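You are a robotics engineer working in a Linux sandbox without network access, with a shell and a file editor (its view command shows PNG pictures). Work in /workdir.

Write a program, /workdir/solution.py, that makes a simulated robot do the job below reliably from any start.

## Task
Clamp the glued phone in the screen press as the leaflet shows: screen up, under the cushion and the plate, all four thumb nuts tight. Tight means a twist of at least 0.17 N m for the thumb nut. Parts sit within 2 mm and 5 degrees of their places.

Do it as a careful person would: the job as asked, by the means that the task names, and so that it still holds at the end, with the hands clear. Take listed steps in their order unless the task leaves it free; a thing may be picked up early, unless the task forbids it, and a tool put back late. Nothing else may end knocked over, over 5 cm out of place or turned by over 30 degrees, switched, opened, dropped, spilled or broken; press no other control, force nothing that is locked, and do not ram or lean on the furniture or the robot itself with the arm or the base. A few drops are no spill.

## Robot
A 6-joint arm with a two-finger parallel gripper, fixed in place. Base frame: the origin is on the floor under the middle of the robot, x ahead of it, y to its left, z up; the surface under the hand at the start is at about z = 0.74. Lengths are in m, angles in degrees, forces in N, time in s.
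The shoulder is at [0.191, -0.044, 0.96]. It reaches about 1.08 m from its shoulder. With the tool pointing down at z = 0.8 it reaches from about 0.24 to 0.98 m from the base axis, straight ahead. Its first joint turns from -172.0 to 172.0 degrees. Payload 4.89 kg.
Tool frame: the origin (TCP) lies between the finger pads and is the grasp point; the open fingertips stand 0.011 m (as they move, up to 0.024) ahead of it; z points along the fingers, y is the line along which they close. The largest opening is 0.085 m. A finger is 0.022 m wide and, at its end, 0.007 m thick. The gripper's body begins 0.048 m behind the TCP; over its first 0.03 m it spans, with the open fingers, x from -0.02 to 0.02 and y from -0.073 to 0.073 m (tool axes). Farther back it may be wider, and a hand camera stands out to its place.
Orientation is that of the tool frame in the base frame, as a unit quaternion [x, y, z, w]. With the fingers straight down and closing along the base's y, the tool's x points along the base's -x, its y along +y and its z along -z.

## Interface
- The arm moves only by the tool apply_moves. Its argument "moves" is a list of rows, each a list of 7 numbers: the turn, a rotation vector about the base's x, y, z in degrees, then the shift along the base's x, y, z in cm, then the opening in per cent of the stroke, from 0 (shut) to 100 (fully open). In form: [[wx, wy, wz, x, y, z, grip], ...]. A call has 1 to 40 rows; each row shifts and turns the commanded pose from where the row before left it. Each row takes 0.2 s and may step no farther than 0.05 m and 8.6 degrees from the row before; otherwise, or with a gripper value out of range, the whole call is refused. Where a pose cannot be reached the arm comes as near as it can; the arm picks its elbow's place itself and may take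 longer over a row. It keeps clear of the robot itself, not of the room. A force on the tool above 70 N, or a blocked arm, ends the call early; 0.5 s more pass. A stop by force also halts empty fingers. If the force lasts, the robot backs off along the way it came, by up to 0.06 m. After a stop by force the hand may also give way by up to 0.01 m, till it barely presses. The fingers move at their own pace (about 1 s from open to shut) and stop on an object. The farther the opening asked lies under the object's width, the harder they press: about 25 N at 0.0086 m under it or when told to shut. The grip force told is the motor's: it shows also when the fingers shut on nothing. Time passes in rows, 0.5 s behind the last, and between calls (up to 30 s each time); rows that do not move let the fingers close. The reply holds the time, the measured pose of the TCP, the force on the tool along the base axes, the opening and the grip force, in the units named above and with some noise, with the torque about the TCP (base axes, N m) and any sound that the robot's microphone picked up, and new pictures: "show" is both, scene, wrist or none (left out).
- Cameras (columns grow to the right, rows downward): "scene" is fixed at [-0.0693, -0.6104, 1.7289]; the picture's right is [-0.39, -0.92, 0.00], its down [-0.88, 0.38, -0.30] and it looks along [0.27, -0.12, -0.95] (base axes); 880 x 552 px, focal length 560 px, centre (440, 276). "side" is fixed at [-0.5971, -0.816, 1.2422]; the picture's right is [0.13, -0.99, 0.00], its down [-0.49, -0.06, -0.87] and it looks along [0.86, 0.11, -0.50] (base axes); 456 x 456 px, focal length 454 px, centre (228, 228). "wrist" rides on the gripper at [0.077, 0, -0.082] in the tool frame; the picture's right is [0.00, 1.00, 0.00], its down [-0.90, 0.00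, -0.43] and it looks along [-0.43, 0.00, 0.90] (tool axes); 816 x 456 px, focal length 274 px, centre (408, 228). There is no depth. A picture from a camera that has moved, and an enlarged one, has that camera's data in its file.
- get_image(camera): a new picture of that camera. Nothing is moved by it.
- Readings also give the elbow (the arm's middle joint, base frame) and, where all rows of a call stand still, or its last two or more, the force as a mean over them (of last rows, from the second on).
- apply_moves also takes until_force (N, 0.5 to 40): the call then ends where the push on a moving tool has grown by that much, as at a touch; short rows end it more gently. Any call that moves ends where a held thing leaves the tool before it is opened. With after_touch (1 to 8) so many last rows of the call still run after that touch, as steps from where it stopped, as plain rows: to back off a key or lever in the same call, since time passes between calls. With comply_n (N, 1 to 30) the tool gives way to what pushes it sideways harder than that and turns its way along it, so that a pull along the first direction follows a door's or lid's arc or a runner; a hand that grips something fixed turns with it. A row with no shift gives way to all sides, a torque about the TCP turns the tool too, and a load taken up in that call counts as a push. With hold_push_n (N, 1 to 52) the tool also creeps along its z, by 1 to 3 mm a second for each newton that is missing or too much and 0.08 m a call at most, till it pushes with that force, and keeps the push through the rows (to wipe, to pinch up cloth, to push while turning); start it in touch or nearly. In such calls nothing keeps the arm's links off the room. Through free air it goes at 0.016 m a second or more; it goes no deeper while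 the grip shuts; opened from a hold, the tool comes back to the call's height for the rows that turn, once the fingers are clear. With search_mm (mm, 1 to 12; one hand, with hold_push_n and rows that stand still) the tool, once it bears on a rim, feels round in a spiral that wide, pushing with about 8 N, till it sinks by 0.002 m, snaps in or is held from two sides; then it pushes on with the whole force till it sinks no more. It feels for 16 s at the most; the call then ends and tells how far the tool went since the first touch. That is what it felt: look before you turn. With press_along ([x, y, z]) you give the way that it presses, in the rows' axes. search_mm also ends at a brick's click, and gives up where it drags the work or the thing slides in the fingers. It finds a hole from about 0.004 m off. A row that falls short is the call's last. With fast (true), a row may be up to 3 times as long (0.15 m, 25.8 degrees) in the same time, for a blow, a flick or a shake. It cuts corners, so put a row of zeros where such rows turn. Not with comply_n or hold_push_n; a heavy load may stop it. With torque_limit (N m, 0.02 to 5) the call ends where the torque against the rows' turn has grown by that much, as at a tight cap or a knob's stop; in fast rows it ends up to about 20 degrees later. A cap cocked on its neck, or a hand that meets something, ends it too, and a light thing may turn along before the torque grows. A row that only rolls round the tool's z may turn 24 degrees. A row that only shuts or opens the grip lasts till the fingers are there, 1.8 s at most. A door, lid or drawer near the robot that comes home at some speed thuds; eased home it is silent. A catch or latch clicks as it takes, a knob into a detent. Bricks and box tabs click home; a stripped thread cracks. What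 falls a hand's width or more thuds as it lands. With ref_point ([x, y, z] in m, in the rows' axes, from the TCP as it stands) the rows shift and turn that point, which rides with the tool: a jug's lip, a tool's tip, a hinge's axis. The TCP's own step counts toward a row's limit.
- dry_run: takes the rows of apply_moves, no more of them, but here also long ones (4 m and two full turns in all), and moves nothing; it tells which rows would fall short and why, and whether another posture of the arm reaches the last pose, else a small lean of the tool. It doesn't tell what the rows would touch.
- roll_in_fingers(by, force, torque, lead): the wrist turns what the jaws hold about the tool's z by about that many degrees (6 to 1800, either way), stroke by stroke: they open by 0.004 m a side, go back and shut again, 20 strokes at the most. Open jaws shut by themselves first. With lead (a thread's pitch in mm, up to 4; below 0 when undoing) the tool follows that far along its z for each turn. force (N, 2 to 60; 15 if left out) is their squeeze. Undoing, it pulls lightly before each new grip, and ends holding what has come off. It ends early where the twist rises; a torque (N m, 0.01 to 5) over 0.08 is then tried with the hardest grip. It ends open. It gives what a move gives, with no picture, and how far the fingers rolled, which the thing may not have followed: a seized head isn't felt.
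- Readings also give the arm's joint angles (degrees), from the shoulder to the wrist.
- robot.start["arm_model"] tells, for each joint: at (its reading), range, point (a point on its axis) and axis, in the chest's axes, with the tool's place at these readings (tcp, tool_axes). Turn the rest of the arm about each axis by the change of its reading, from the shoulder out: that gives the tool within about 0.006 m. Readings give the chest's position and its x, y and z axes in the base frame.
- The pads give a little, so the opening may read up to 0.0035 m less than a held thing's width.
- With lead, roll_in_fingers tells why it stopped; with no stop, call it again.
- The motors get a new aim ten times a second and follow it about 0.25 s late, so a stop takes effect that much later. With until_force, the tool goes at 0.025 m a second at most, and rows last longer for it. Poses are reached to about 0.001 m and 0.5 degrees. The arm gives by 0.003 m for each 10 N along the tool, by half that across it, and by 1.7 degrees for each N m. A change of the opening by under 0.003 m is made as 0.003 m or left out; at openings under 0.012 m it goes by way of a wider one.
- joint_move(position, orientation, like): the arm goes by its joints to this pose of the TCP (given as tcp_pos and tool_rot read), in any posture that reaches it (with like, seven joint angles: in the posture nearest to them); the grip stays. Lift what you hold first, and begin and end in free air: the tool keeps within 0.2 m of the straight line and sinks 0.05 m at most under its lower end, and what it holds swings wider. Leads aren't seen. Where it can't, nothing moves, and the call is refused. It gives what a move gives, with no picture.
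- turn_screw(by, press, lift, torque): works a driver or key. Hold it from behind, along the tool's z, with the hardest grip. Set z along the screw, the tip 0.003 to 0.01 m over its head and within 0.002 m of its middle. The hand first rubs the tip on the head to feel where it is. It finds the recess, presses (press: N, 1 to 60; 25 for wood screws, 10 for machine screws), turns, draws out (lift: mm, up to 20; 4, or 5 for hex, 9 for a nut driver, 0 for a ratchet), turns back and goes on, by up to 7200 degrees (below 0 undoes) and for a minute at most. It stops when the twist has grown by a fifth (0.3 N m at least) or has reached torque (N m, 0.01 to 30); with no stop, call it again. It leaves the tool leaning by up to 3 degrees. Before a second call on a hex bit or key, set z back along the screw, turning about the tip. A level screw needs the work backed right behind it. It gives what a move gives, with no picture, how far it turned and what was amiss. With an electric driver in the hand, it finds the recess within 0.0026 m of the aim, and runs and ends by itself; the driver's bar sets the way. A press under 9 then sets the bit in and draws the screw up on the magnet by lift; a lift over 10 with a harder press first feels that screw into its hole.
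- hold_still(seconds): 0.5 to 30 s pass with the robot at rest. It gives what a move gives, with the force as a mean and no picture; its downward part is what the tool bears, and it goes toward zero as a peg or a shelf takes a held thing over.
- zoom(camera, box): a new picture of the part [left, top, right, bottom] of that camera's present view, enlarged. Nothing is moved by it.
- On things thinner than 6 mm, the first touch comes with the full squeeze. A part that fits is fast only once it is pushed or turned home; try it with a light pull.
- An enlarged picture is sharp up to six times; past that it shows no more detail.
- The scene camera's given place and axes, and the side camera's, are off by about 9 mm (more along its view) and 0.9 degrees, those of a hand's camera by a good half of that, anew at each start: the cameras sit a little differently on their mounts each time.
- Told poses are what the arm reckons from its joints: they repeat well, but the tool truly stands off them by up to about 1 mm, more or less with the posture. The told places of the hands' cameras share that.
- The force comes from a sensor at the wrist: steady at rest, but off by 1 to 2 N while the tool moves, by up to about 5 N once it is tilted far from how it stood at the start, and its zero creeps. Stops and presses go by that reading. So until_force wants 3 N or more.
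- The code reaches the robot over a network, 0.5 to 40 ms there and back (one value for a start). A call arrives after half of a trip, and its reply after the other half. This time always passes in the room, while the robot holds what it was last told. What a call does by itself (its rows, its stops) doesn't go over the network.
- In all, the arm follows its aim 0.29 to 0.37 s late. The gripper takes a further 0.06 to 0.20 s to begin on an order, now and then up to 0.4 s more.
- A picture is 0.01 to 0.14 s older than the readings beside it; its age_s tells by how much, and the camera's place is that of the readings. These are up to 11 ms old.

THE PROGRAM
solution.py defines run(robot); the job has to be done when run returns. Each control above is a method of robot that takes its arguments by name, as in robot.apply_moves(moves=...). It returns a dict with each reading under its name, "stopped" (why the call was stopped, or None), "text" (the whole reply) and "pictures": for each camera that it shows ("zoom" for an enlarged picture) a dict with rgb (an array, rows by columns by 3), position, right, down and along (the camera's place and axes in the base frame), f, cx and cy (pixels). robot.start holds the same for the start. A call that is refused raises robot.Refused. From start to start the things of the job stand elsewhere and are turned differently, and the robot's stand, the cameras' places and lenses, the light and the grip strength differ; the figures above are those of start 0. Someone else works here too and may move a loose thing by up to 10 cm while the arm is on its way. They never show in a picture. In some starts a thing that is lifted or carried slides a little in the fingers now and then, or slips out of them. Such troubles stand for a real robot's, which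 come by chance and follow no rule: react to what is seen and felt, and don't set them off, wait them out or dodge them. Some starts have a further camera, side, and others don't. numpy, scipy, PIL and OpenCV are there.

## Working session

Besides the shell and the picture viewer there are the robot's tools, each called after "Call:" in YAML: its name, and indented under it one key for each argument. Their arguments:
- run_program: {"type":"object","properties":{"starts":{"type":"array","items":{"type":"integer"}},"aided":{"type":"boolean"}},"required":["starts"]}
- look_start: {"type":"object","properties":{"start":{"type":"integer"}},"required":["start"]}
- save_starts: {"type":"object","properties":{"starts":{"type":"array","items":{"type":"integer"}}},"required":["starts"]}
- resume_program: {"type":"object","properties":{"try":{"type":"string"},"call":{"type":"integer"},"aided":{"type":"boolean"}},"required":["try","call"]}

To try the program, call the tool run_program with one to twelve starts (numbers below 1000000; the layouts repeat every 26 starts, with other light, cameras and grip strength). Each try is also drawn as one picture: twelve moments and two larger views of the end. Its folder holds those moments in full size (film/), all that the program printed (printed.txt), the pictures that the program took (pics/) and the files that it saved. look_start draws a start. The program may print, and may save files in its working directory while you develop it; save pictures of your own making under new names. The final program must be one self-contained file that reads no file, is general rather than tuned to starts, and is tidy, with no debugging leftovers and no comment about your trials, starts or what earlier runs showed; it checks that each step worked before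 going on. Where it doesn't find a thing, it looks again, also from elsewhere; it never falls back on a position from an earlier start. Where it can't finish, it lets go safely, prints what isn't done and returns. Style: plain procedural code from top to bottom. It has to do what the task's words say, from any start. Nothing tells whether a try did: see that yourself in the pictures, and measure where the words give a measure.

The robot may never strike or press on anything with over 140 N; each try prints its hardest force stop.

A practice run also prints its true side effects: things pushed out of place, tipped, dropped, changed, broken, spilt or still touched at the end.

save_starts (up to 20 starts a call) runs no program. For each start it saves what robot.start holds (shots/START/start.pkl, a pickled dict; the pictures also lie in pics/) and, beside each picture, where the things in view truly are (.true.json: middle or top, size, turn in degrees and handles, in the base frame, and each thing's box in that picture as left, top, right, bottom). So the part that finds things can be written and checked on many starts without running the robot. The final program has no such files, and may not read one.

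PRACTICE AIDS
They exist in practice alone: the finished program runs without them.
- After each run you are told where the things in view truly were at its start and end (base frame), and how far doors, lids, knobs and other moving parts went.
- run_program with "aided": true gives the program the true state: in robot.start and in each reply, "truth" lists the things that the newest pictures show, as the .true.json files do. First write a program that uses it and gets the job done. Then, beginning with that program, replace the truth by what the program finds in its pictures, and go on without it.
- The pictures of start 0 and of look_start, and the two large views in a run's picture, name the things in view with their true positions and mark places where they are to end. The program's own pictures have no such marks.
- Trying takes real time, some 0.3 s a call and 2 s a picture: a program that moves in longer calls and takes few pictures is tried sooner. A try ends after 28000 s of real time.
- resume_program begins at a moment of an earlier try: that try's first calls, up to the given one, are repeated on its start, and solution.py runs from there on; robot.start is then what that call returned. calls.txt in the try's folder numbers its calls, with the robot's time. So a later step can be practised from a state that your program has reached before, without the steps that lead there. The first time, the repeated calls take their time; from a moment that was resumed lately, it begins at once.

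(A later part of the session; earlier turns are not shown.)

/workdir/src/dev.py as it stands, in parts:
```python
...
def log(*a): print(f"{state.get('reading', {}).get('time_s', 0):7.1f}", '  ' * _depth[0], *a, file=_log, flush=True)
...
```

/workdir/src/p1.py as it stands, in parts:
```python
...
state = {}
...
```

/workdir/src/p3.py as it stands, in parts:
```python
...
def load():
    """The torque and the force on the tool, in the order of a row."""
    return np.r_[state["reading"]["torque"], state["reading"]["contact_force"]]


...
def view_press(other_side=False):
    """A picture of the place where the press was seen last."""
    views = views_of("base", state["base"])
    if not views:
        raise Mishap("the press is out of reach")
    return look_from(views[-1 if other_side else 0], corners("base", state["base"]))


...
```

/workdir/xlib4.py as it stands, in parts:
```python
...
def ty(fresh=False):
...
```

Call:
run_program:
  starts: [322,323,324,325,326,327,328,329,330,331,332,333]

```text
start 322: the program ran to its end; ended at 1085 s after 594 calls; force stops 0; side effects: none; picture: runs/056_start322/film.png
truly, at the start (base frame, m): press base middle [0.818, -0.01, 0.767], turned -4.0 degrees; glued phone middle [0.539, -0.056, 0.745], turned -38.0 degrees; press cushion middle [0.876, -0.241, 0.744], turned 18.0 degrees; press plate middle [1.064, -0.018, 0.756], turned 19.0 degrees; thumb nut middle [0.792, -0.141, 0.747], turned -123.0 degrees; thumb nut middle [1.041, -0.178, 0.747], turned 170.0 degrees; thumb nut middle [0.87, -0.115, 0.747], turned -74.0 degrees; thumb nut middle [0.69, -0.075, 0.747], turned 101.0 degrees
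truly, at the end (base frame, m): press base middle [0.818, -0.01, 0.767], turned -4.0 degrees; glued phone middle [0.817, -0.01, 0.762], turned 175.0 degrees; press cushion middle [0.818, -0.01, 0.771], turned -5.0 degrees; press plate middle [0.818, -0.01, 0.792], turned 175.0 degrees; thumb nut middle [0.893, 0.028, 0.791], turned 7.0 degrees; thumb nut middle [0.886, -0.06, 0.791], turned 156.0 degrees; thumb nut middle [0.749, 0.039, 0.791], turned -32.0 degrees; thumb nut middle [0.743, -0.049, 0.791], turned -157.0 degrees; leaflet middle [0.859, -0.444, 0.873], turned 175.0 degrees; new keypad middle [1.26, -0.078, 0.757], turned 180.0 degrees; small parts mat middle [1.26, -0.12, 0.746], turned 180.0 degrees; new screen middle [1.26, -0.162, 0.756], turned 180.0 degrees
Mishap: the plate can't be found.
The phone is clamped and all four nuts are tight.

start 323: the program ran to its end; ended at 1056 s after 570 calls; force stops 0; side effects: none; picture: runs/056_start323/film.png
truly, at the start (base frame, m): press base middle [0.767, 0.134, 0.767], turned -155.0 degrees; glued phone middle [0.533, 0.25, 0.745], turned -174.0 degrees; press cushion middle [0.602, 0.05, 0.744], turned -96.0 degrees; press plate middle [1.047, 0.264, 0.756], turned -123.0 degrees; thumb nut middle [0.931, -0.104, 0.747], turned -160.0 degrees; thumb nut middle [0.686, 0.01, 0.747], turned 148.0 degrees; thumb nut middle [0.846, -0.089, 0.747], turned 72.0 degrees; thumb nut middle [1.085, 0.059, 0.747], turned -60.0 degrees; leaflet middle [0.741, -0.247, 0.873], turned 179.0 degrees
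truly, at the end (base frame, m): press base middle [0.766, 0.135, 0.767], turned -155.0 degrees; glued phone middle [0.766, 0.134, 0.762], turned -155.0 degrees; press cushion middle [0.766, 0.135, 0.771], turned -155.0 degrees; press plate middle [0.766, 0.135, 0.792], turned -155.0 degrees; thumb nut middle [0.719, 0.064, 0.791], turned 155.0 degrees; thumb nut middle [0.682, 0.144, 0.791], turned -138.0 degrees; thumb nut middle [0.85, 0.125, 0.791], turned -127.0 degrees; thumb nut middle [0.813, 0.205, 0.791], turned -159.0 degrees; leaflet middle [0.741, -0.247, 0.873], turned 179.0 degrees
Mishap: the press has been moved.
The phone is clamped and all four nuts are tight.

start 324: the program ran to its end; ended at 970 s after 556 calls; force stops 0; side effects: none; picture: runs/056_start324/film.png
truly, at the start (base frame, m): press base middle [0.536, -0.253, 0.767], turned -82.0 degrees; glued phone middle [0.829, -0.322, 0.745], turned 169.0 degrees; press cushion middle [0.68, -0.435, 0.744], turned 162.0 degrees; press plate middle [0.874, -0.107, 0.756], turned 58.0 degrees; thumb nut middle [0.719, -0.285, 0.747], turned -57.0 degrees; thumb nut middle [0.691, -0.168, 0.747], turned 77.0 degrees; thumb nut middle [0.984, -0.001, 0.747], turned -101.0 degrees; thumb nut middle [0.99, -0.205, 0.747], turned -126.0 degrees
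truly, at the end (base frame, m): press base middle [0.536, -0.253, 0.767], turned -82.0 degrees; glued phone middle [0.536, -0.253, 0.762], turned 98.0 degrees; press cushion middle [0.536, -0.253, 0.771], turned 98.0 degrees; press plate middle [0.536, -0.253, 0.792], turned 98.0 degrees; thumb nut middle [0.59, -0.318, 0.791], turned 65.0 degrees; thumb nut middle [0.502, -0.331, 0.791], turned -177.0 degrees; thumb nut middle [0.482, -0.188, 0.791], turned 103.0 degrees; thumb nut middle [0.569, -0.176, 0.791], turned 129.0 degrees
Mishap: the nut is no longer where it was seen.
The phone is clamped and all four nuts are tight.

start 325: the program ran to its end; ended at 977 s after 559 calls; force stops 0; side effects: none; picture: runs/056_start325/film.png
truly, at the start (base frame, m): press base middle [0.589, -0.473, 0.767], turned 148.0 degrees; glued phone middle [0.795, -0.486, 0.745], turned -68.0 degrees; press cushion middle [0.607, -0.665, 0.744], turned 153.0 degrees; press plate middle [0.632, -0.258, 0.756], turned -77.0 degrees; thumb nut middle [0.77, -0.307, 0.747], turned -161.0 degrees; thumb nut middle [0.797, -0.367, 0.747], turned -12.0 degrees; thumb nut middle [0.834, -0.242, 0.747], turned 12.0 degrees; thumb nut middle [0.768, -0.254, 0.747], turned 14.0 degrees
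truly, at the end (base frame, m): press base middle [0.589, -0.473, 0.767], turned 148.0 degrees; glued phone middle [0.589, -0.473, 0.762], turned 148.0 degrees; press cushion middle [0.589, -0.473, 0.771], turned 148.0 degrees; press plate middle [0.589, -0.474, 0.792], turned -32.0 degrees; thumb nut middle [0.551, -0.398, 0.791], turned -101.0 degrees; thumb nut middle [0.673, -0.474, 0.791], turned 58.0 degrees; thumb nut middle [0.627, -0.549, 0.791], turned 80.0 degrees; thumb nut middle [0.505, -0.473, 0.791], turned 167.0 degrees; leaflet middle [0.98, -0.476, 0.873], turned -89.0 degrees
Mishap: the cushion is no longer where it was seen.
Mishap: the nut slipped out of the fingers.
Mishap: the nut slipped out of the fingers.
The phone is clamped and all four nuts are tight.

start 326: the program ran to its end; ended at 929 s after 537 calls; force stops 0; side effects: none; picture: runs/056_start326/film.png
truly, at the start (base frame, m): press base middle [0.473, 0.399, 0.767], turned 7.0 degrees; glued phone middle [0.448, 0.176, 0.745], turned -22.0 degrees; press cushion middle [0.606, 0.216, 0.744], turned -57.0 degrees; press plate middle [0.421, 0.63, 0.756], turned 170.0 degrees; thumb nut middle [0.588, 0.645, 0.747], turned 143.0 degrees; thumb nut middle [0.724, 0.316, 0.747], turned 72.0 degrees; thumb nut middle [0.639, 0.512, 0.747], turned -89.0 degrees; thumb nut middle [0.65, 0.365, 0.747], turned 9.0 degrees
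truly, at the end (base frame, m): press base middle [0.472, 0.399, 0.767], turned 7.0 degrees; glued phone middle [0.473, 0.398, 0.762], turned 7.0 degrees; press cushion middle [0.472, 0.399, 0.771], turned 7.0 degrees; press plate middle [0.472, 0.399, 0.792], turned -173.0 degrees; thumb nut middle [0.549, 0.363, 0.791], turned -122.0 degrees; thumb nut middle [0.406, 0.347, 0.791], turned -170.0 degrees; thumb nut middle [0.539, 0.451, 0.791], turned 53.0 degrees; thumb nut middle [0.396, 0.434, 0.791], turned 156.0 degrees
The phone is clamped and all four nuts are tight.

start 327: the program ran to its end; ended at 1065 s after 638 calls; force stops 0; side effects: none; picture: runs/056_start327/film.png
truly, at the start (base frame, m): press base middle [0.468, 0.39, 0.767], turned -178.0 degrees; glued phone middle [0.593, 0.224, 0.745], turned 145.0 degrees; press cushion middle [0.746, 0.252, 0.744], turned -102.0 degrees; press plate middle [0.62, 0.557, 0.756], turned -93.0 degrees; thumb nut middle [0.716, 0.524, 0.747], turned 26.0 degrees; thumb nut middle [0.778, 0.636, 0.747], turned -144.0 degrees; thumb nut middle [0.732, 0.462, 0.747], turned 28.0 degrees; thumb nut middle [0.63, 0.407, 0.747], turned -131.0 degrees
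truly, at the end (base frame, m): press base middle [0.467, 0.389, 0.767], turned -179.0 degrees; glued phone middle [0.467, 0.389, 0.762], turned -179.0 degrees; press cushion middle [0.467, 0.39, 0.771], turned -179.0 degrees; press plate middle [0.467, 0.389, 0.792], turned 2.0 degrees; thumb nut middle [0.394, 0.431, 0.791], turned 161.0 degrees; thumb nut middle [0.396, 0.344, 0.791], turned 100.0 degrees; thumb nut middle [0.54, 0.347, 0.791], turned 142.0 degrees; thumb nut middle [0.538, 0.435, 0.791], turned -35.0 degrees
Mishap: the nut is no longer where it was seen.
The phone is clamped and all four nuts are tight.

start 328: the program ran to its end; ended at 933 s after 543 calls; force stops 0; side effects: none; picture: runs/056_start328/film.png
truly, at the start (base frame, m): press base middle [0.405, -0.568, 0.767], turned 85.0 degrees; glued phone middle [0.751, -0.563, 0.745], turned -90.0 degrees; press cushion middle [0.591, -0.767, 0.744], turned 125.0 degrees; press plate middle [0.65, -0.363, 0.756], turned 61.0 degrees; thumb nut middle [0.574, -0.532, 0.747], turned 141.0 degrees; thumb nut middle [0.802, -0.448, 0.747], turned -126.0 degrees; thumb nut middle [0.508, -0.506, 0.747], turned -47.0 degrees; thumb nut middle [0.789, -0.325, 0.747], turned 87.0 degrees; new keypad middle [0.578, -0.04, 0.757], turned -90.0 degrees; small parts mat middle [0.62, -0.04, 0.746], turned -90.0 degrees; new screen middle [0.662, -0.04, 0.756], turned -90.0 degrees
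truly, at the end (base frame, m): press base middle [0.405, -0.569, 0.767], turned 84.0 degrees; glued phone middle [0.405, -0.569, 0.762], turned -96.0 degrees; press cushion middle [0.405, -0.568, 0.771], turned 85.0 degrees; press plate middle [0.404, -0.569, 0.792], turned 85.0 degrees; thumb nut middle [0.354, -0.636, 0.791], turned -92.0 degrees; thumb nut middle [0.368, -0.493, 0.791], turned -107.0 degrees; thumb nut middle [0.455, -0.501, 0.791], turned 13.0 degrees; thumb nut middle [0.442, -0.644, 0.791], turned 159.0 degrees
Mishap: the cushion slipped out of the fingers.
The phone is clamped and all four nuts are tight.

start 329: the program ran to its end; ended at 892 s after 526 calls; force stops 0; side effects: none; picture: runs/056_start329/film.png
truly, at the start (base frame, m): press base middle [0.595, -0.45, 0.767], turned -90.0 degrees; glued phone middle [0.472, -0.636, 0.745], turned -16.0 degrees; press cushion middle [0.735, -0.641, 0.744], turned 111.0 degrees; press plate middle [0.647, -0.211, 0.756], turned -90.0 degrees; thumb nut middle [0.505, -0.256, 0.747], turned -70.0 degrees; thumb nut middle [0.474, -0.363, 0.747], turned 162.0 degrees; thumb nut middle [0.773, -0.354, 0.747], turned 92.0 degrees; thumb nut middle [0.696, -0.358, 0.747], turned -13.0 degrees; new keypad middle [0.578, 0.01, 0.757], turned -90.0 degrees; small parts mat middle [0.62, 0.01, 0.746], turned -90.0 degrees; new screen middle [0.662, 0.01, 0.756], turned -90.0 degrees
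truly, at the end (base frame, m): press base middle [0.595, -0.45, 0.767], turned -90.0 degrees; glued phone middle [0.594, -0.45, 0.762], turned -90.0 degrees; press cushion middle [0.594, -0.451, 0.771], turned 90.0 degrees; press plate middle [0.595, -0.451, 0.792], turned -90.0 degrees; thumb nut middle [0.55, -0.522, 0.791], turned 64.0 degrees; thumb nut middle [0.638, -0.522, 0.791], turned -59.0 degrees; thumb nut middle [0.551, -0.378, 0.791], turned 162.0 degrees; thumb nut middle [0.639, -0.378, 0.791], turned 178.0 degrees; leaflet middle [0.927, -0.46, 0.873], turned -85.0 degrees
The phone is clamped and all four nuts are tight.

start 330: the program ran to its end; ended at 997 s after 580 calls; force stops 0; side effects: none; picture: runs/056_start330/film.png
truly, at the start (base frame, m): press base middle [0.487, 0.494, 0.767], turned -108.0 degrees; glued phone middle [0.536, 0.743, 0.745], turned -161.0 degrees; press cushion middle [0.787, 0.7, 0.744], turned 120.0 degrees; press plate middle [0.286, 0.557, 0.756], turned 174.0 degrees; thumb nut middle [0.176, 0.712, 0.747], turned -176.0 degrees; thumb nut middle [0.29, 0.751, 0.747], turned -111.0 degrees; thumb nut middle [0.373, 0.749, 0.747], turned -119.0 degrees; thumb nut middle [0.663, 0.666, 0.747], turned -35.0 degrees
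truly, at the end (base frame, m): press base middle [0.486, 0.494, 0.767], turned -108.0 degrees; glued phone middle [0.487, 0.495, 0.762], turned 72.0 degrees; press cushion middle [0.487, 0.494, 0.771], turned 72.0 degrees; press plate middle [0.487, 0.494, 0.792], turned -108.0 degrees; thumb nut middle [0.506, 0.412, 0.791], turned -58.0 degrees; thumb nut middle [0.55, 0.549, 0.791], turned -45.0 degrees; thumb nut middle [0.467, 0.576, 0.791], turned -51.0 degrees; thumb nut middle [0.423, 0.439, 0.791], turned 43.0 degrees; new keypad middle [0.04, 0.578, 0.757], turned 0.0 degrees
Mishap: the nut slipped out of the fingers.
Mishap: the nut is no longer where it was seen.
Mishap: the nut slipped out of the fingers.
The phone is clamped and all four nuts are tight.

start 331: the program ran to its end; ended at 920 s after 531 calls; force stops 0; side effects: none; picture: runs/056_start331/film.png
truly, at the start (base frame, m): press base middle [0.639, 0.496, 0.767], turned -77.0 degrees; glued phone middle [0.427, 0.265, 0.745], turned -55.0 degrees; press cushion middle [0.724, 0.255, 0.744], turned 60.0 degrees; press plate middle [0.429, 0.706, 0.756], turned -169.0 degrees; thumb nut middle [0.767, 0.478, 0.747], turned -58.0 degrees; thumb nut middle [0.614, 0.785, 0.747], turned 68.0 degrees; thumb nut middle [0.6, 0.647, 0.747], turned -172.0 degrees; thumb nut middle [0.595, 0.341, 0.747], turned -56.0 degrees
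truly, at the end (base frame, m): press base middle [0.638, 0.495, 0.767], turned -77.0 degrees; glued phone middle [0.639, 0.495, 0.762], turned -77.0 degrees; press cushion middle [0.638, 0.495, 0.771], turned 103.0 degrees; press plate middle [0.638, 0.495, 0.792], turned 104.0 degrees; thumb nut middle [0.664, 0.576, 0.791], turned 111.0 degrees; thumb nut middle [0.612, 0.415, 0.791], turned -92.0 degrees; thumb nut middle [0.697, 0.435, 0.791], turned 16.0 degrees; thumb nut middle [0.579, 0.555, 0.791], turned -26.0 degrees; leaflet middle [0.916, 0.589, 0.873], turned -84.0 degrees
The phone is clamped and all four nuts are tight.

start 332: the program ran to its end; ended at 975 s after 531 calls; force stops 0; side effects: none; picture: runs/056_start332/film.png
truly, at the start (base frame, m): press base middle [0.587, -0.527, 0.767], turned 179.0 degrees; glued phone middle [0.531, -0.728, 0.745], turned 153.0 degrees; press cushion middle [0.752, -0.687, 0.744], turned 46.0 degrees; press plate middle [0.469, -0.179, 0.756], turned -19.0 degrees; thumb nut middle [0.586, -0.302, 0.747], turned -118.0 degrees; thumb nut middle [0.759, -0.195, 0.747], turned 101.0 degrees; thumb nut middle [0.433, -0.351, 0.747], turned -40.0 degrees; thumb nut middle [0.738, -0.531, 0.747], turned 121.0 degrees; new keypad middle [0.578, 0.01, 0.757], turned -90.0 degrees; small parts mat middle [0.62, 0.01, 0.746], turned -90.0 degrees; new screen middle [0.662, 0.01, 0.756], turned -90.0 degrees; worn keypad middle [0.594, 0.17, 0.77], turned -90.0 degrees; front shell middle [0.62, 0.17, 0.77], turned -90.0 degrees; cracked screen middle [0.646, 0.17, 0.769], turned -90.0 degrees
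truly, at the end (base frame, m): press base middle [0.587, -0.525, 0.767], turned 179.0 degrees; glued phone middle [0.588, -0.525, 0.762], turned 179.0 degrees; press cushion middle [0.587, -0.526, 0.771], turned -1.0 degrees; press plate middle [0.587, -0.525, 0.792], turned -1.0 degrees; thumb nut middle [0.66, -0.483, 0.791], turned -76.0 degrees; thumb nut middle [0.659, -0.571, 0.791], turned -175.0 degrees; thumb nut middle [0.516, -0.48, 0.791], turned 179.0 degrees; thumb nut middle [0.515, -0.568, 0.791], turned -44.0 degrees; leaflet middle [0.907, -0.383, 0.873], turned -90.0 degrees
The phone is clamped and all four nuts are tight.

start 333: the program ran to its end; ended at 951 s after 534 calls; force stops 0; side effects: none; picture: runs/056_start333/film.png
truly, at the start (base frame, m): press base middle [0.573, -0.744, 0.767], turned 52.0 degrees; glued phone middle [0.793, -0.592, 0.745], turned -101.0 degrees; press cushion middle [0.527, -0.503, 0.744], turned -31.0 degrees; press plate middle [0.759, -0.325, 0.756], turned -168.0 degrees; thumb nut middle [0.607, -0.395, 0.747], turned 157.0 degrees; thumb nut middle [0.834, -0.152, 0.747], turned 54.0 degrees; thumb nut middle [0.864, -0.2, 0.747], turned 85.0 degrees; thumb nut middle [0.696, -0.17, 0.747], turned 157.0 degrees
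truly, at the end (base frame, m): press base middle [0.603, -0.62, 0.767], turned 42.0 degrees; glued phone middle [0.603, -0.621, 0.762], turned -138.0 degrees; press cushion middle [0.604, -0.62, 0.771], turned 42.0 degrees; press plate middle [0.604, -0.62, 0.792], turned -138.0 degrees; thumb nut middle [0.686, -0.605, 0.791], turned -27.0 degrees; thumb nut middle [0.579, -0.701, 0.791], turned -171.0 degrees; thumb nut middle [0.628, -0.54, 0.791], turned 41.0 degrees; thumb nut middle [0.52, -0.635, 0.791], turned -50.0 degrees
The phone is clamped and all four nuts are tight.
```

View /workdir/runs/056_start333/film.png

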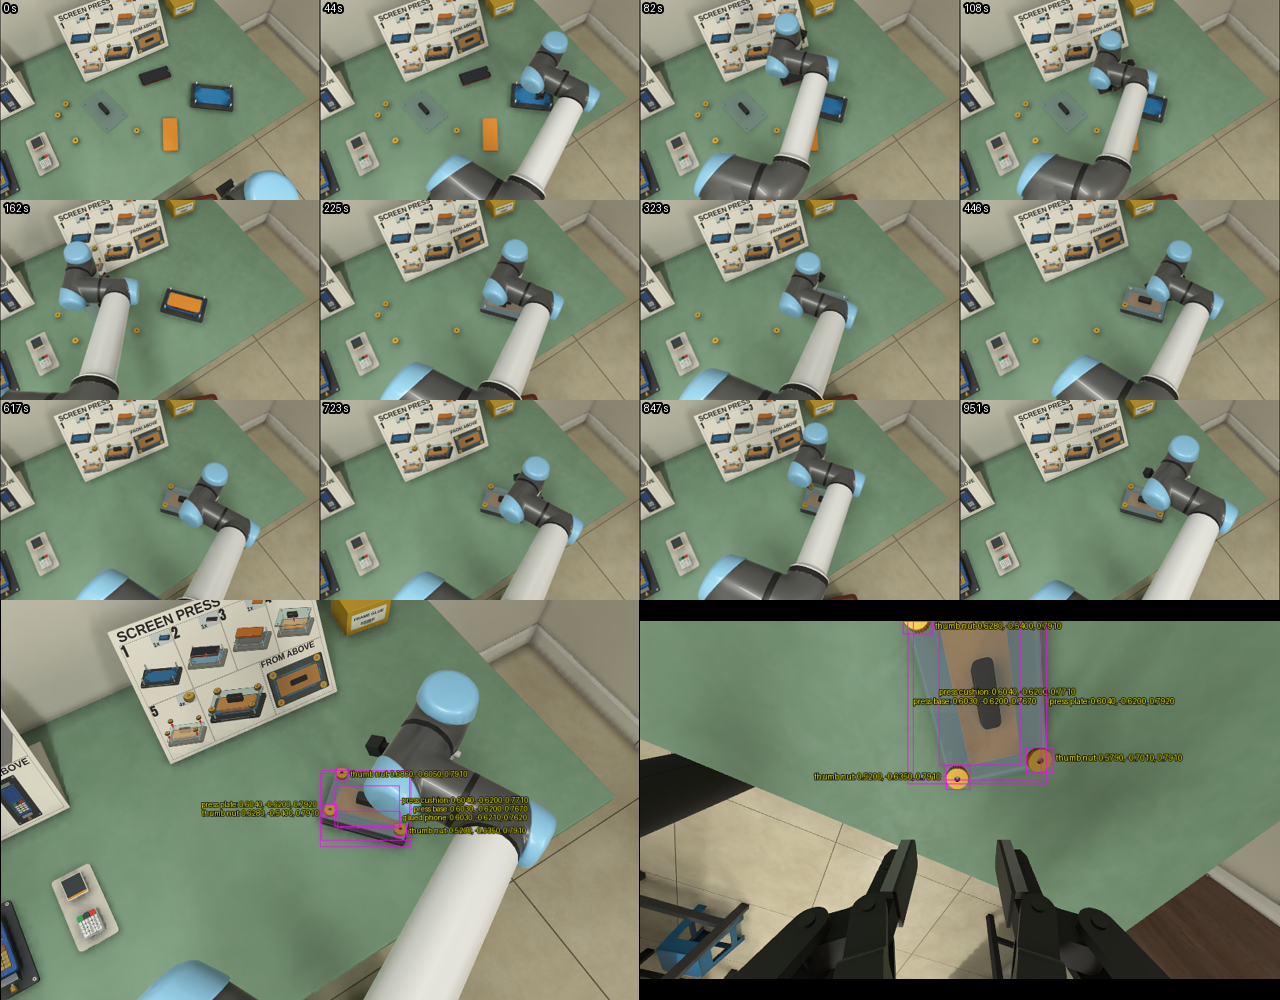

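View /workdir/runs/056_start328/film.png

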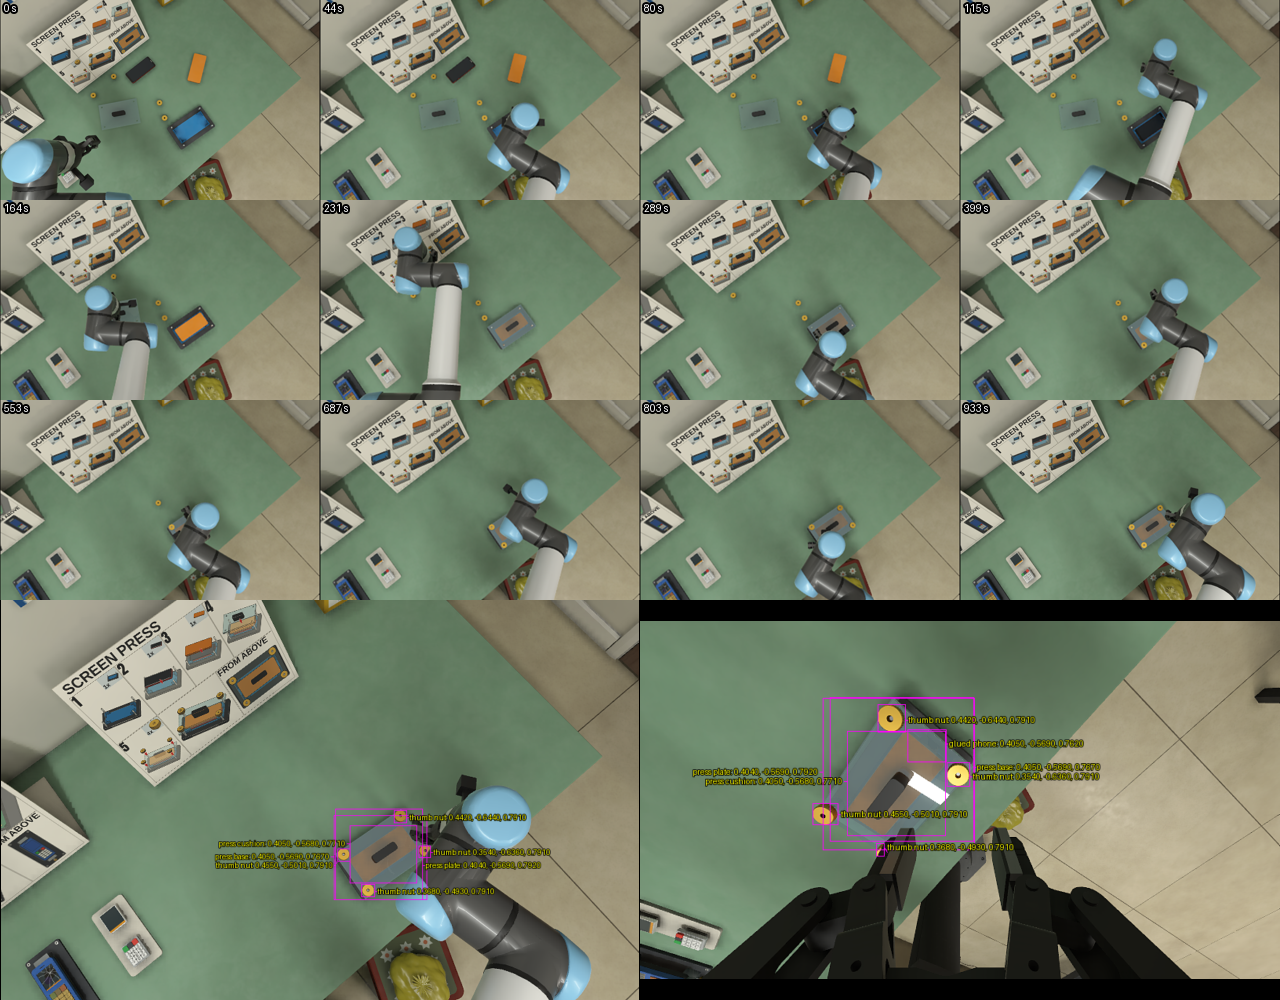

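```bash
cd /workdir; cp solution.py final_0935.py; md5sum solution.py; cat mk.sh; echo ---; cat ov.py; echo ---; cat xlib4.py | head -70; ls runs/056_start322
```

```text
3ca511bc2cbb112d6b633c0cbf94af86  solution.py
#!/bin/sh
cd /workdir
cat src/p1.py src/p2.py src/p3.py src/p4.py > solution.py
[ "$1" = dev ] && cat src/dev.py >> solution.py
[ -n "$2" ] && cat "$2" >> solution.py
python3 -m py_compile solution.py && wc -l solution.py
---

_last = [None] * 4
def ty(fresh=False):
    t = (state['robot'].get_image(camera='wrist') if fresh else state['reading']).get('truth')
    if t is None: return ''
    items = t if isinstance(t, list) else t.get('things', t)
    for it in items:
        if 'nut' in it['name']:
            for k in range(4):
                if state['studs'][k] is not None and apart(it['centre'], state['studs'][k]) < .02:
                    v = -it['yaw']
                    _last[k] = v if _last[k] is None else _last[k] + wrap(v - _last[k])
    return '[' + ' '.join('   .' if v is None else f'{v:5.0f}' for v in _last) + ']'
def watch(n, dt):
    for k in range(n):
        state['reading'] = state['robot'].hold_still(seconds=dt); log('watch     ', ty())
_twist, _tf, _th, _gn = turn_firm, turn_further, twist_held, grip_nut
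_info = ['']; _send2 = send; _ser = []; _zero = [0]
def grip_nut(i, a):
    _zero[0] = _gn(i, a); _ser.clear(); return _zero[0]
def turn_firm(i, a):
    r = _twist(i, a); log(f'TW {i} {a:.0f} {"HIT" if r else "-  "} {ty()} {_info[0]}'); return r
def turn_further(i):
    _tf(i); log(f'TF {i}        {ty()}')
def twist_held(i):
    r = _th(i); log(f'TH {i} {r:.2f}   {ty()} grip {_info[1]}', ' '.join(f'{100*(v-_zero[0]):.0f}' for v in _ser[:10])); return r
_info.append(0)
def send(rows, **o):
    j = joints()[6]; g = state['reading']['gripper_force']; r = _send2(rows, **o); _ser.append(state['reading']['torque'][2])
    if 'torque_limit' in o: _info[0] = f"lim {o['torque_limit']:.2f} rolled {joints()[6]-j:.0f} grip {g} T {state['reading']['torque'][2]}"; _info[1] = g
    return r
_rd, _tn = run_down, tighten_nuts
_off = {}
def run_down(i):
    state["heights"][i] += _off.pop(i, 0.0); _rd(i)
def tighten_nuts():
    view_press(); ty(True)
    try: _tn()
    finally:
        rise(); watch(2, 8); log('AUDIT')
        for i in range(4): twist_held(i)
        rise(); watch(1, 8)
_cp, _bp, _lo, _once = centre_plate, bed_plate, loosen, []
_rng = np.random.default_rng()
def centre_plate():
    _cp(); log('CP end', np.round(load(), 2))
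    if not _once:
        _once.append(1); d = [(0, 3), (0, -3), (3, 0), (-3, 0), (3, 3), (-3, -3), (3, -3), (-3, 3)][_rng.integers(8)]; w = _rng.choice([-1.2, 0, 0, 1.2])
        print('forced', d, w); set_opening(0.0)
        send([np.r_[0, 0, w, 0.0009 * UP + state['base'][1] @ [d[0] / 1000, d[1] / 1000, 0]]] + STILL)
        send([np.r_[0, 0, 0, -0.0012 * UP]] + STILL); set_opening(PRESS_OPENING)
def loosen(i):
    _lo(i); log(f'LO {i}        {ty()}')
def bed_plate():
    view_press(); ty(True); log('HEIGHTS', np.round((np.array(state['heights']) - 0.044) * 360000))
    return _bp()
---

_last = [None] * 4
def ty(fresh=False):
    t = (state['robot'].get_image(camera='wrist') if fresh else state['reading']).get('truth')
    if t is None: return ''
    items = t if isinstance(t, list) else t.get('things', t)
    for it in items:
        if 'nut' in it['name']:
            for k in range(4):
                if state['studs'][k] is not None and apart(it['centre'], state['studs'][k]) < .02:
                    v = -it['yaw']
                    _last[k] = v if _last[k] is None else _last[k] + wrap(v - _last[k])
    return '[' + ' '.join('   .' if v is None else f'{v:5.0f}' for v in _last) + ']'
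def watch(n, dt):
    for k in range(n):
        state['reading'] = state['robot'].hold_still(seconds=dt); log('watch     ', ty())
_twist, _tf, _th, _gn = turn_firm, turn_further, twist_held, grip_nut
_info = ['']; _send2 = send; _ser = []; _zero = [0]
def grip_nut(i, a):
    _zero[0] = _gn(i, a); _ser.clear(); return _zero[0]
def turn_firm(i, a):
    r = _twist(i, a); log(f'TW {i} {a:.0f} {"HIT" if r else "-  "} {ty()} {_info[0]}'); return r
def turn_further(i):
    _tf(i); log(f'TF {i}        {ty()}')
def twist_held(i):
    r = _th(i); log(f'TH {i} {r:.2f}   {ty()} grip {_info[1]}', ' '.join(f'{100*(v-_zero[0]):.0f}' for v in _ser[:10])); return r
_info.append(0)
def send(rows, **o):
    j = joints()[6]; g = state['reading']['gripper_force']; r = _send2(rows, **o); _ser.append(state['reading']['torque'][2])
    if 'torque_limit' in o: _info[0] = f"lim {o['torque_limit']:.2f} rolled {joints()[6]-j:.0f} grip {g} T {state['reading']['torque'][2]}"; _info[1] = g
    return r
_rd, _tn = run_down, tighten_nuts
_off = {}
def run_down(i):
    state["heights"][i] += _off.pop(i, 0.0); _rd(i)
def tighten_nuts():
    view_press(); ty(True)
    try: _tn()
    finally:
        rise(); watch(2, 8); log('AUDIT')
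        for i in range(4): twist_held(i)
        rise(); watch(1, 8)
calls.txt
film
film.png
pics
printed.txt
solution.py
```

```bash
cd /workdir; cp xlib4.py ov2.py; cat >> ov2.py <<'EOF'

import time as _time
class _Out(Exception): pass
_t0, _tw3, _lo, _cp, _fired, _run3, _send3 = _time.time(), turn_firm, loosen, centre_plate, [], run, send
def turn_firm(i, a):
    if not _fired:
        view_press(); ty(True)
    r = _tw3(i, a)
    if not _fired:
        _fired.append(1); return True
    return r
def loosen(i):
    _lo(i); log(f'LO {i}        {ty()}')
def centre_plate():
    _cp(); log('CP end', np.round(load(), 2))
def send(rows, **o):
    if state['reading']['time_s'] > 1600: raise _Out()
    return _send3(rows, **o)
def run(robot):
    try: _run3(robot)
    except _Out: print('cut at 1600 s')
EOF
grep -n "time_s" src/*.py | head -3; ./mk.sh dev ov2.py
```

```text
src/dev.py:6:def log(*a): print(f"{state.get('reading', {}).get('time_s', 0):7.1f}", '  ' * _depth[0], *a, file=_log, flush=True)
src/dev.py:46:    t = state['reading']['time_s']; c = state.get('calls', 0); _go(end); h = tool_pose()
src/dev.py:47:    log('go', _f(end), 'miss', np.round((h[0] - end[0]) * 1e3, 1), round(float(np.linalg.norm(rotation_between(h[1], end[1]))), 2), f"{state['reading']['time_s'] - t:.1f}s j7 {joints()[6]:.0f} cl {clearance(end):.3f}")
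1864 solution.py
```

Call:
run_program:
  starts: [99,313,311]
  aided: true

```text
start 99: the program ran to its end; ended at 1600 s after 1059 calls; force stops 0; side effects: press nut1 is still touched; picture: runs/057_start99/film.png
truly, at the start (base frame, m): press base middle [0.573, -0.744, 0.767], turned 52.0 degrees; glued phone middle [0.793, -0.592, 0.745], turned -101.0 degrees; press cushion middle [0.527, -0.503, 0.744], turned -31.0 degrees; press plate middle [0.759, -0.325, 0.756], turned -168.0 degrees; thumb nut middle [0.607, -0.395, 0.747], turned 157.0 degrees; thumb nut middle [0.834, -0.152, 0.747], turned 54.0 degrees; thumb nut middle [0.864, -0.2, 0.747], turned 85.0 degrees; thumb nut middle [0.696, -0.17, 0.747], turned 157.0 degrees
truly, at the end (base frame, m): press base middle [0.582, -0.658, 0.767], turned 52.0 degrees; glued phone middle [0.582, -0.659, 0.762], turned -128.0 degrees; press cushion middle [0.582, -0.658, 0.771], turned 52.0 degrees; press plate middle [0.582, -0.658, 0.792], turned -128.0 degrees; thumb nut middle [0.503, -0.688, 0.791], turned -64.0 degrees; thumb nut middle [0.592, -0.574, 0.791], turned -82.0 degrees; thumb nut middle [0.572, -0.742, 0.791], turned -167.0 degrees; thumb nut middle [0.661, -0.629, 0.791], turned -153.0 degrees; leaflet middle [1.009, -0.529, 0.873], turned -93.0 degrees
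Mishap: the nut slipped out of the fingers.
Mishap: a nut is firm too early, so the plate is set anew.
cut at 1600 s

start 313: the program ran to its end; ended at 1243 s after 723 calls; force stops 0; side effects: none; picture: runs/057_start313/film.png
truly, at the start (base frame, m): press base middle [0.111, -0.688, 0.767], turned 65.0 degrees; glued phone middle [-0.06, -0.835, 0.745], turned -102.0 degrees; press cushion middle [0.095, -0.94, 0.744], turned -154.0 degrees; press plate middle [0.221, -0.475, 0.756], turned 173.0 degrees; thumb nut middle [0.181, -0.821, 0.747], turned 16.0 degrees; thumb nut middle [0.341, -0.713, 0.747], turned -130.0 degrees; thumb nut middle [0.27, -0.819, 0.747], turned 62.0 degrees; thumb nut middle [0.312, -0.852, 0.747], turned 48.0 degrees
truly, at the end (base frame, m): press base middle [0.112, -0.687, 0.767], turned 66.0 degrees; glued phone middle [0.112, -0.686, 0.762], turned -114.0 degrees; press cushion middle [0.112, -0.687, 0.771], turned -114.0 degrees; press plate middle [0.112, -0.687, 0.792], turned -114.0 degrees; thumb nut middle [0.123, -0.77, 0.791], turned 126.0 degrees; thumb nut middle [0.042, -0.734, 0.791], turned -35.0 degrees; thumb nut middle [0.181, -0.639, 0.791], turned 144.0 degrees; thumb nut middle [0.101, -0.603, 0.791], turned 127.0 degrees
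Mishap: a nut is firm too early, so the plate is set anew.
The phone is clamped and all four nuts are tight.
sim 1243s real 2442s pics 82

start 311: the program ran to its end; ended at 1188 s after 708 calls; force stops 0; side effects: none; picture: runs/057_start311/film.png
truly, at the start (base frame, m): press base middle [0.614, 0.392, 0.767], turned -90.0 degrees; glued phone middle [0.457, 0.188, 0.745], turned 161.0 degrees; press cushion middle [0.692, 0.211, 0.744], turned -45.0 degrees; press plate middle [0.53, 0.65, 0.756], turned -128.0 degrees; thumb nut middle [0.724, 0.573, 0.747], turned -138.0 degrees; thumb nut middle [0.729, 0.347, 0.747], turned -33.0 degrees; thumb nut middle [0.477, 0.498, 0.747], turned -93.0 degrees; thumb nut middle [0.668, 0.57, 0.747], turned -133.0 degrees
truly, at the end (base frame, m): press base middle [0.614, 0.392, 0.767], turned -90.0 degrees; glued phone middle [0.614, 0.391, 0.762], turned 90.0 degrees; press cushion middle [0.614, 0.391, 0.771], turned -90.0 degrees; press plate middle [0.614, 0.392, 0.792], turned -90.0 degrees; thumb nut middle [0.57, 0.464, 0.791], turned -92.0 degrees; thumb nut middle [0.658, 0.463, 0.791], turned -163.0 degrees; thumb nut middle [0.569, 0.32, 0.791], turned 127.0 degrees; thumb nut middle [0.657, 0.319, 0.791], turned 77.0 degrees; leaflet middle [0.937, 0.335, 0.873], turned -85.0 degrees
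Mishap: a nut is firm too early, so the plate is set anew.
The phone is clamped and all four nuts are tight.
sim 1188s real 2381s pics 80
```

```bash
cd /workdir; cp final_0935.py solution.py; md5sum solution.py; for d in runs/057_start*; do echo == $d; grep -E "TW|TF|TH|LO |CP end|AUDIT|watch" $d/log.txt | cut -c1-110; done
```

```text
3ca511bc2cbb112d6b633c0cbf94af86  solution.py
== runs/057_start311
  165.1  CP end [ 0.2  -0.12 -0.01 -0.8  -1.4   0.  ]
  649.4    TW 0 30 -   [   17  -179    56   126] lim 0.15 rolled 30 grip 28.6 T -0.01
  663.7    LO 0        [  171  -179    56   126]
  682.0    LO 1        [  171   -29    56   126]
  701.5    LO 2        [  171   -29   206   126]
  721.5    LO 3        [  171   -29   206   276]
  754.0    CP end [ 0.06 -0.1  -0.03 -0.6  -0.4  -0.6 ]
  847.1    TW 0 30 -   [   21  -181    56   126] lim 0.14 rolled 30 grip 28.4 T -0.01
  857.3    TW 1 30 -   [   21  -151    56   126] lim 0.17 rolled 30 grip 28.8 T 0.0
  867.4    TW 2 30 -   [   21  -151    86   126] lim 0.15 rolled 30 grip 28.8 T -0.02
  877.6    TW 3 30 -   [   21  -151    86   157] lim 0.16 rolled 30 grip 28.4 T -0.02
  889.7  TW 0 30 -   [   51  -151    86   157] lim 0.15 rolled 30 grip 28.7 T 0.06
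  900.7  TW 1 30 -   [   51  -124    86   157] lim 0.16 rolled 30 grip 29.0 T 0.01
  911.3  TW 2 30 -   [   51  -124   116   157] lim 0.14 rolled 30 grip 28.6 T 0.0
  921.7  TW 3 30 -   [   51  -124   116   187] lim 0.15 rolled 30 grip 28.5 T 0.02
  931.7  TW 0 30 HIT [   51  -124   116   187] lim 0.17 rolled 5 grip 29.5 T -0.09
  941.5  TW 1 30 HIT [   51  -120   116   187] lim 0.15 rolled 10 grip 28.4 T -0.06
  951.0  TW 2 30 HIT [   51  -120   124   187] lim 0.15 rolled 7 grip 29.3 T -0.08
  960.6  TW 3 30 HIT [   51  -120   124   193] lim 0.12 rolled 2 grip 28.7 T -0.08
  976.5  TF 0        [   81  -120   124   193]
  991.6  TF 1        [   80   -90   124   193]
 1009.2  TF 2        [   79   -91   154   193]
 1023.7  TF 3        [   77   -92   154   223]
 1040.2  TH 0 0.29   [   86   -92   154   223] grip 28.7 10 7 12 12 24 29 19 21 19 20
 1057.2  TH 1 0.27   [   86   -83   154   223] grip 28.7 12 27 16 21 17 11 14 15 11 10
 1073.8  TH 2 0.30   [   86   -83   159   223] grip 28.7 22 18 17 14 11 0 16 16 30 29
 1091.2  TH 3 0.24   [   86   -83   159   229] grip 28.7 16 14 16 24 19 13 14 10 4 15
 1100.8  watch      [   86   -83   159   229]
 1109.3  watch      [   86   -83   159   229]
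 1109.3  AUDIT
 1124.8  TH 0 0.25   [   91   -83   159   229] grip 28.7 19 25 24 24 25 20 18 15 12 13
 1141.7  TH 1 0.30   [   91   -77   159   229] grip 28.7 7 18 11 29 30 13 26 21 19 14
 1159.3  TH 2 0.25   [   91   -77   163   229] grip 28.7 22 14 25 22 22 15 18 15 11 6
 1175.9  TH 3 0.25   [   92   -77   163   233] grip 28.7 17 24 15 14 10 4 3 5 24 25
 1185.4  watch      [   92   -77   163   233]
== runs/057_start313
  247.0  CP end [ 0.06 -0.06 -0.03 -0.5  -0.4   0.5 ]
  691.9    TW 0 30 -   [  128   113    89   -74] lim 0.17 rolled 30 grip 37.4 T -0.02
  707.5    LO 0        [  278   113    89   -74]
  726.8    LO 1        [  278   264    89   -74]
  746.5    LO 2        [  278   264   238   -74]
  766.1    LO 3        [  278   264   238    75]
  798.0    CP end [ 0.02  0.03 -0.05  0.   -0.4   0.8 ]
  889.0    TW 0 30 -   [  132   114    89   -74] lim 0.12 rolled 30 grip 37.9 T -0.01
  899.1    TW 1 30 -   [  132   144    89   -74] lim 0.16 rolled 30 grip 36.9 T -0.01
  909.7    TW 2 30 -   [  132   144   119   -74] lim 0.15 rolled 30 grip 37.8 T -0.03
  920.0    TW 3 30 -   [  132   144   119   -44] lim 0.14 rolled 30 grip 37.5 T -0.01
  934.4  TW 0 30 -   [  162   144   119   -44] lim 0.14 rolled 30 grip 37.9 T -0.02
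  944.7  TW 1 30 -   [  162   173   119   -44] lim 0.15 rolled 30 grip 37.6 T -0.01
  955.1  TW 2 30 -   [  162   173   149   -44] lim 0.16 rolled 30 grip 37.5 T -0.01
  966.3  TW 3 30 -   [  162   173   149   -15] lim 0.13 rolled 29 grip 37.6 T 0.0
  977.9  TW 0 30 HIT [  191   173   149   -15] lim 0.14 rolled 29 grip 38.2 T -0.09
  988.8  TW 1 30 HIT [  191   187   149   -15] lim 0.17 rolled 15 grip 38.2 T -0.1
 1000.0  TW 2 30 HIT [  191   187   178   -15] lim 0.14 rolled 28 grip 37.6 T -0.09
 1009.7  TW 3 30 HIT [  191   187   178    -6] lim 0.18 rolled 8 grip 37.5 T -0.1
 1027.7  TF 0        [  221   187   178    -6]
 1043.7  TF 1        [  221   217   178    -7]
 1060.0  TF 2        [  217   214   208    -8]
 1075.5  TF 3        [  213   213   206    22]
 1092.4  TH 0 0.19   [  224   213   206    22] grip 37.5 19 13 5 10 10 8 5 4 -1 4
 1109.7  TH 1 0.23   [  224   227   206    22] grip 37.5 5 6 8 10 18 10 18 16 19 23
 1126.8  TH 2 0.23   [  224   227   211    22] grip 37.5 19 23 20 15 14 6 6 16 19 17
 1144.0  TH 3 0.38   [  224   227   211    29] grip 37.5 31 38 21 24 29 21 17 13 8 4
 1153.5  watch      [  224   227   211    29]
 1162.0  watch      [  224   227   211    29]
 1162.0  AUDIT
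 1179.2  TH 0 0.24   [  233   228   211    29] grip 37.5 23 19 24 23 14 20 23 13 13 11
 1196.2  TH 1 0.31   [  233   234   211    29] grip 37.5 21 31 20 26 15 18 9 11 1 5
 1214.0  TH 2 0.22   [  233   234   216    29] grip 37.5 19 21 13 22 19 14 8 -2 9 17
 1230.7  TH 3 0.28   [  233   234   216    35] grip 37.5 14 28 20 24 14 24 19 15 12 6
 1240.3  watch      [  233   234   216    35]
== runs/057_start99
  234.5  CP end [ 0.01 -0.01 -0.03 -0.1  -0.2   0.2 ]
  693.1    TW 0 30 -   [ -107    17     8   -89] lim 0.15 rolled 30 grip 20.0 T -0.01
  707.4    LO 0        [   52    17     8   -89]
  726.2    LO 1        [   52   167     8   -89]
  746.1    LO 2        [   52   167   167   -89]
  766.2    LO 3        [   52   167   167    61]
  798.4    CP end [ 0.05 -0.06 -0.06 -0.6  -0.2   0.4 ]
  891.2    TW 0 30 -   [  -99     8    16   -89] lim 0.14 rolled 30 grip 19.4 T 0.0
  901.9    TW 1 30 -   [  -99    38    16   -89] lim 0.16 rolled 30 grip 19.5 T 0.01
  912.6    TW 2 30 -   [  -99    38    46   -89] lim 0.14 rolled 30 grip 20.3 T -0.01
  922.9    TW 3 30 -   [  -99    38    46   -59] lim 0.15 rolled 30 grip 20.1 T -0.01
  936.2  TW 0 30 -   [  -69    38    46   -59] lim 0.14 rolled 30 grip 20.3 T 0.01
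  946.7  TW 1 30 -   [  -69    69    46   -59] lim 0.17 rolled 30 grip 19.2 T 0.01
  957.3  TW 2 30 -   [  -69    69    76   -59] lim 0.15 rolled 30 grip 19.8 T -0.01
  967.6  TW 3 30 -   [  -69    69    76   -29] lim 0.14 rolled 30 grip 20.3 T 0.0
  978.9  TW 0 30 -   [  -41    69    76   -29] lim 0.13 rolled 30 grip 19.9 T 0.0
  989.6  TW 1 30 HIT [  -41    95    76   -29] lim 0.12 rolled 26 grip 20.2 T -0.14
 1001.0  TW 2 30 -   [  -41    95    92   -29] lim 0.13 rolled 30 grip 20.4 T 0.02
 1011.3  TW 3 30 -   [  -41    95    92    -1] lim 0.15 rolled 30 grip 20.2 T 0.03
 1023.0  TW 0 60 HIT [  -37    95    92    -1] lim 0.14 rolled 22 grip 19.9 T -0.13
 1032.6  TW 1 60 HIT [  -37   100    92    -1] lim 0.13 rolled 4 grip 19.6 T -0.09
 1042.3  TW 2 60 HIT [  -37   100    95    -1] lim 0.13 rolled 4 grip 19.6 T -0.08
 1052.9  TW 3 60 HIT [  -37   100    95     3] lim 0.14 rolled 22 grip 19.9 T -0.1
 1070.6  TF 0        [   -7   100    95     3]
 1086.5  TF 1        [   -7   130    95     3]
 1103.4  TF 2        [   -7   129   125     3]
 1118.8  TF 3        [   -9   128   125    34]
 1136.3  TH 0 0.15   [   -8   128   125    33] grip 19.9 14 15 12 7 2 1 0 -6 3 11
 1153.7  TH 1 0.17   [   -8   130   125    33] grip 19.9 14 17 11 9 8 6 2 0 -3 7
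 1171.2  TH 2 0.14   [   -8   130   126    33] grip 19.9 14 12 12 12 8 8 5 4 -3 4
 1188.5  TH 3 0.16   [   -8   130   126    35] grip 19.9 15 16 15 8 10 5 5 1 -3 9
 1198.1  TW 0 30 HIT [   -7   130   126    34] lim 0.12 rolled 0 grip 19.6 T -0.03
 1207.5  TW 2 30 HIT [   -7   130   126    34] lim 0.17 rolled 3 grip 19.7 T -0.12
 1217.0  TW 3 30 HIT [   -7   130   126    35] lim 0.10 rolled 1 grip 19.4 T -0.04
 1233.6  TF 0        [   23   130   125    35]
 1251.0  TF 2        [   23   130   156    35]
 1267.7  TF 3        [   21   130   154    65]
 1284.7  TH 0 0.14   [   22   129   154    65] grip 19.4 13 8 4 0 -2 2 -1 -4 9 14
 1301.8  TH 0 0.13   [   22   128   154    64] grip 19.4 13 10 8 9 1 1 -1 -6 2 10
 1319.5  TH 1 0.12   [   22   134   154    64] grip 19.4 6 12 5 9 6 5 4 -3 -2 4
 1336.3  TH 1 0.14   [   22   138   154    64] grip 19.4 14 10 13 12 10 5 2 2 -3 -1
 1354.3  TH 2 0.19   [   22   138   154    64] grip 19.4 11 12 8 3 -1 2 2 -4 11 19
 1371.7  TH 3 0.14   [   22   137   154    64] grip 19.4 12 10 9 5 1 -1 -6 0 14 14
 1388.2  TH 3 0.23   [   22   137   154    64] grip 19.4 8 23 12 10 10 8 1 -1 -2 3
 1398.6  TW 0 30 HIT [   22   137   154    64] lim 0.14 rolled 1 grip 20.4 T -0.06
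 1408.3  TW 1 30 HIT [   22   137   154    64] lim 0.17 rolled 3 grip 19.7 T -0.14
 1424.9  TF 0        [   52   137   154    64]
 1440.6  TF 1        [   51   167   153    65]
 1457.6  TH 0 0.12   [   51   167   153    64] grip 19.7 10 12 5 1 1 -2 -7 -9 4 8
 1474.1  TH 0 0.16   [   51   167   153    64] grip 19.7 8 6 2 2 0 -4 -6 6 16 11
 1491.2  TH 0 0.13   [   51   167   153    64] grip 19.7 12 10 13 4 5 -3 1 -1 -6 -1
 1508.2  TH 1 0.18   [   51   167   153    64] grip 19.7 17 18 12 4 4 1 0 -1 2 10
 1526.0  TH 2 0.20   [   51   167   153    64] grip 19.7 20 13 11 4 5 0 2 -5 -6 8
 1543.0  TH 3 0.16   [   51   167   153    65] grip 19.7 16 16 8 11 7 5 -4 -7 -4 11
 1560.2  TH 3 0.18   [   51   167   153    65] grip 19.7 18 14 12 9 7 5 0 -4 -4 8
 1570.1  TW 0 30 HIT [   51   167   153    65] lim 0.09 rolled 0 grip 20.1 T 0.0
 1587.2  TF 0        [   82   167   153    65]
```

```bash
cd /workdir; cmp solution.py runs/056_start322/solution.py && echo "identical to the file run on 322-333"; python3 -m py_compile solution.py && echo compiles; tail -3 solution.py
```

```text
identical to the file run on 322-333
compiles
    except (Mishap, robot.Refused) as trouble:
        print(f"The hand couldn't be lifted away: {trouble}.")
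    print("Not done: " + ", ".join(left) + "." if left else "The phone is clamped and all four nuts are tight.")
```

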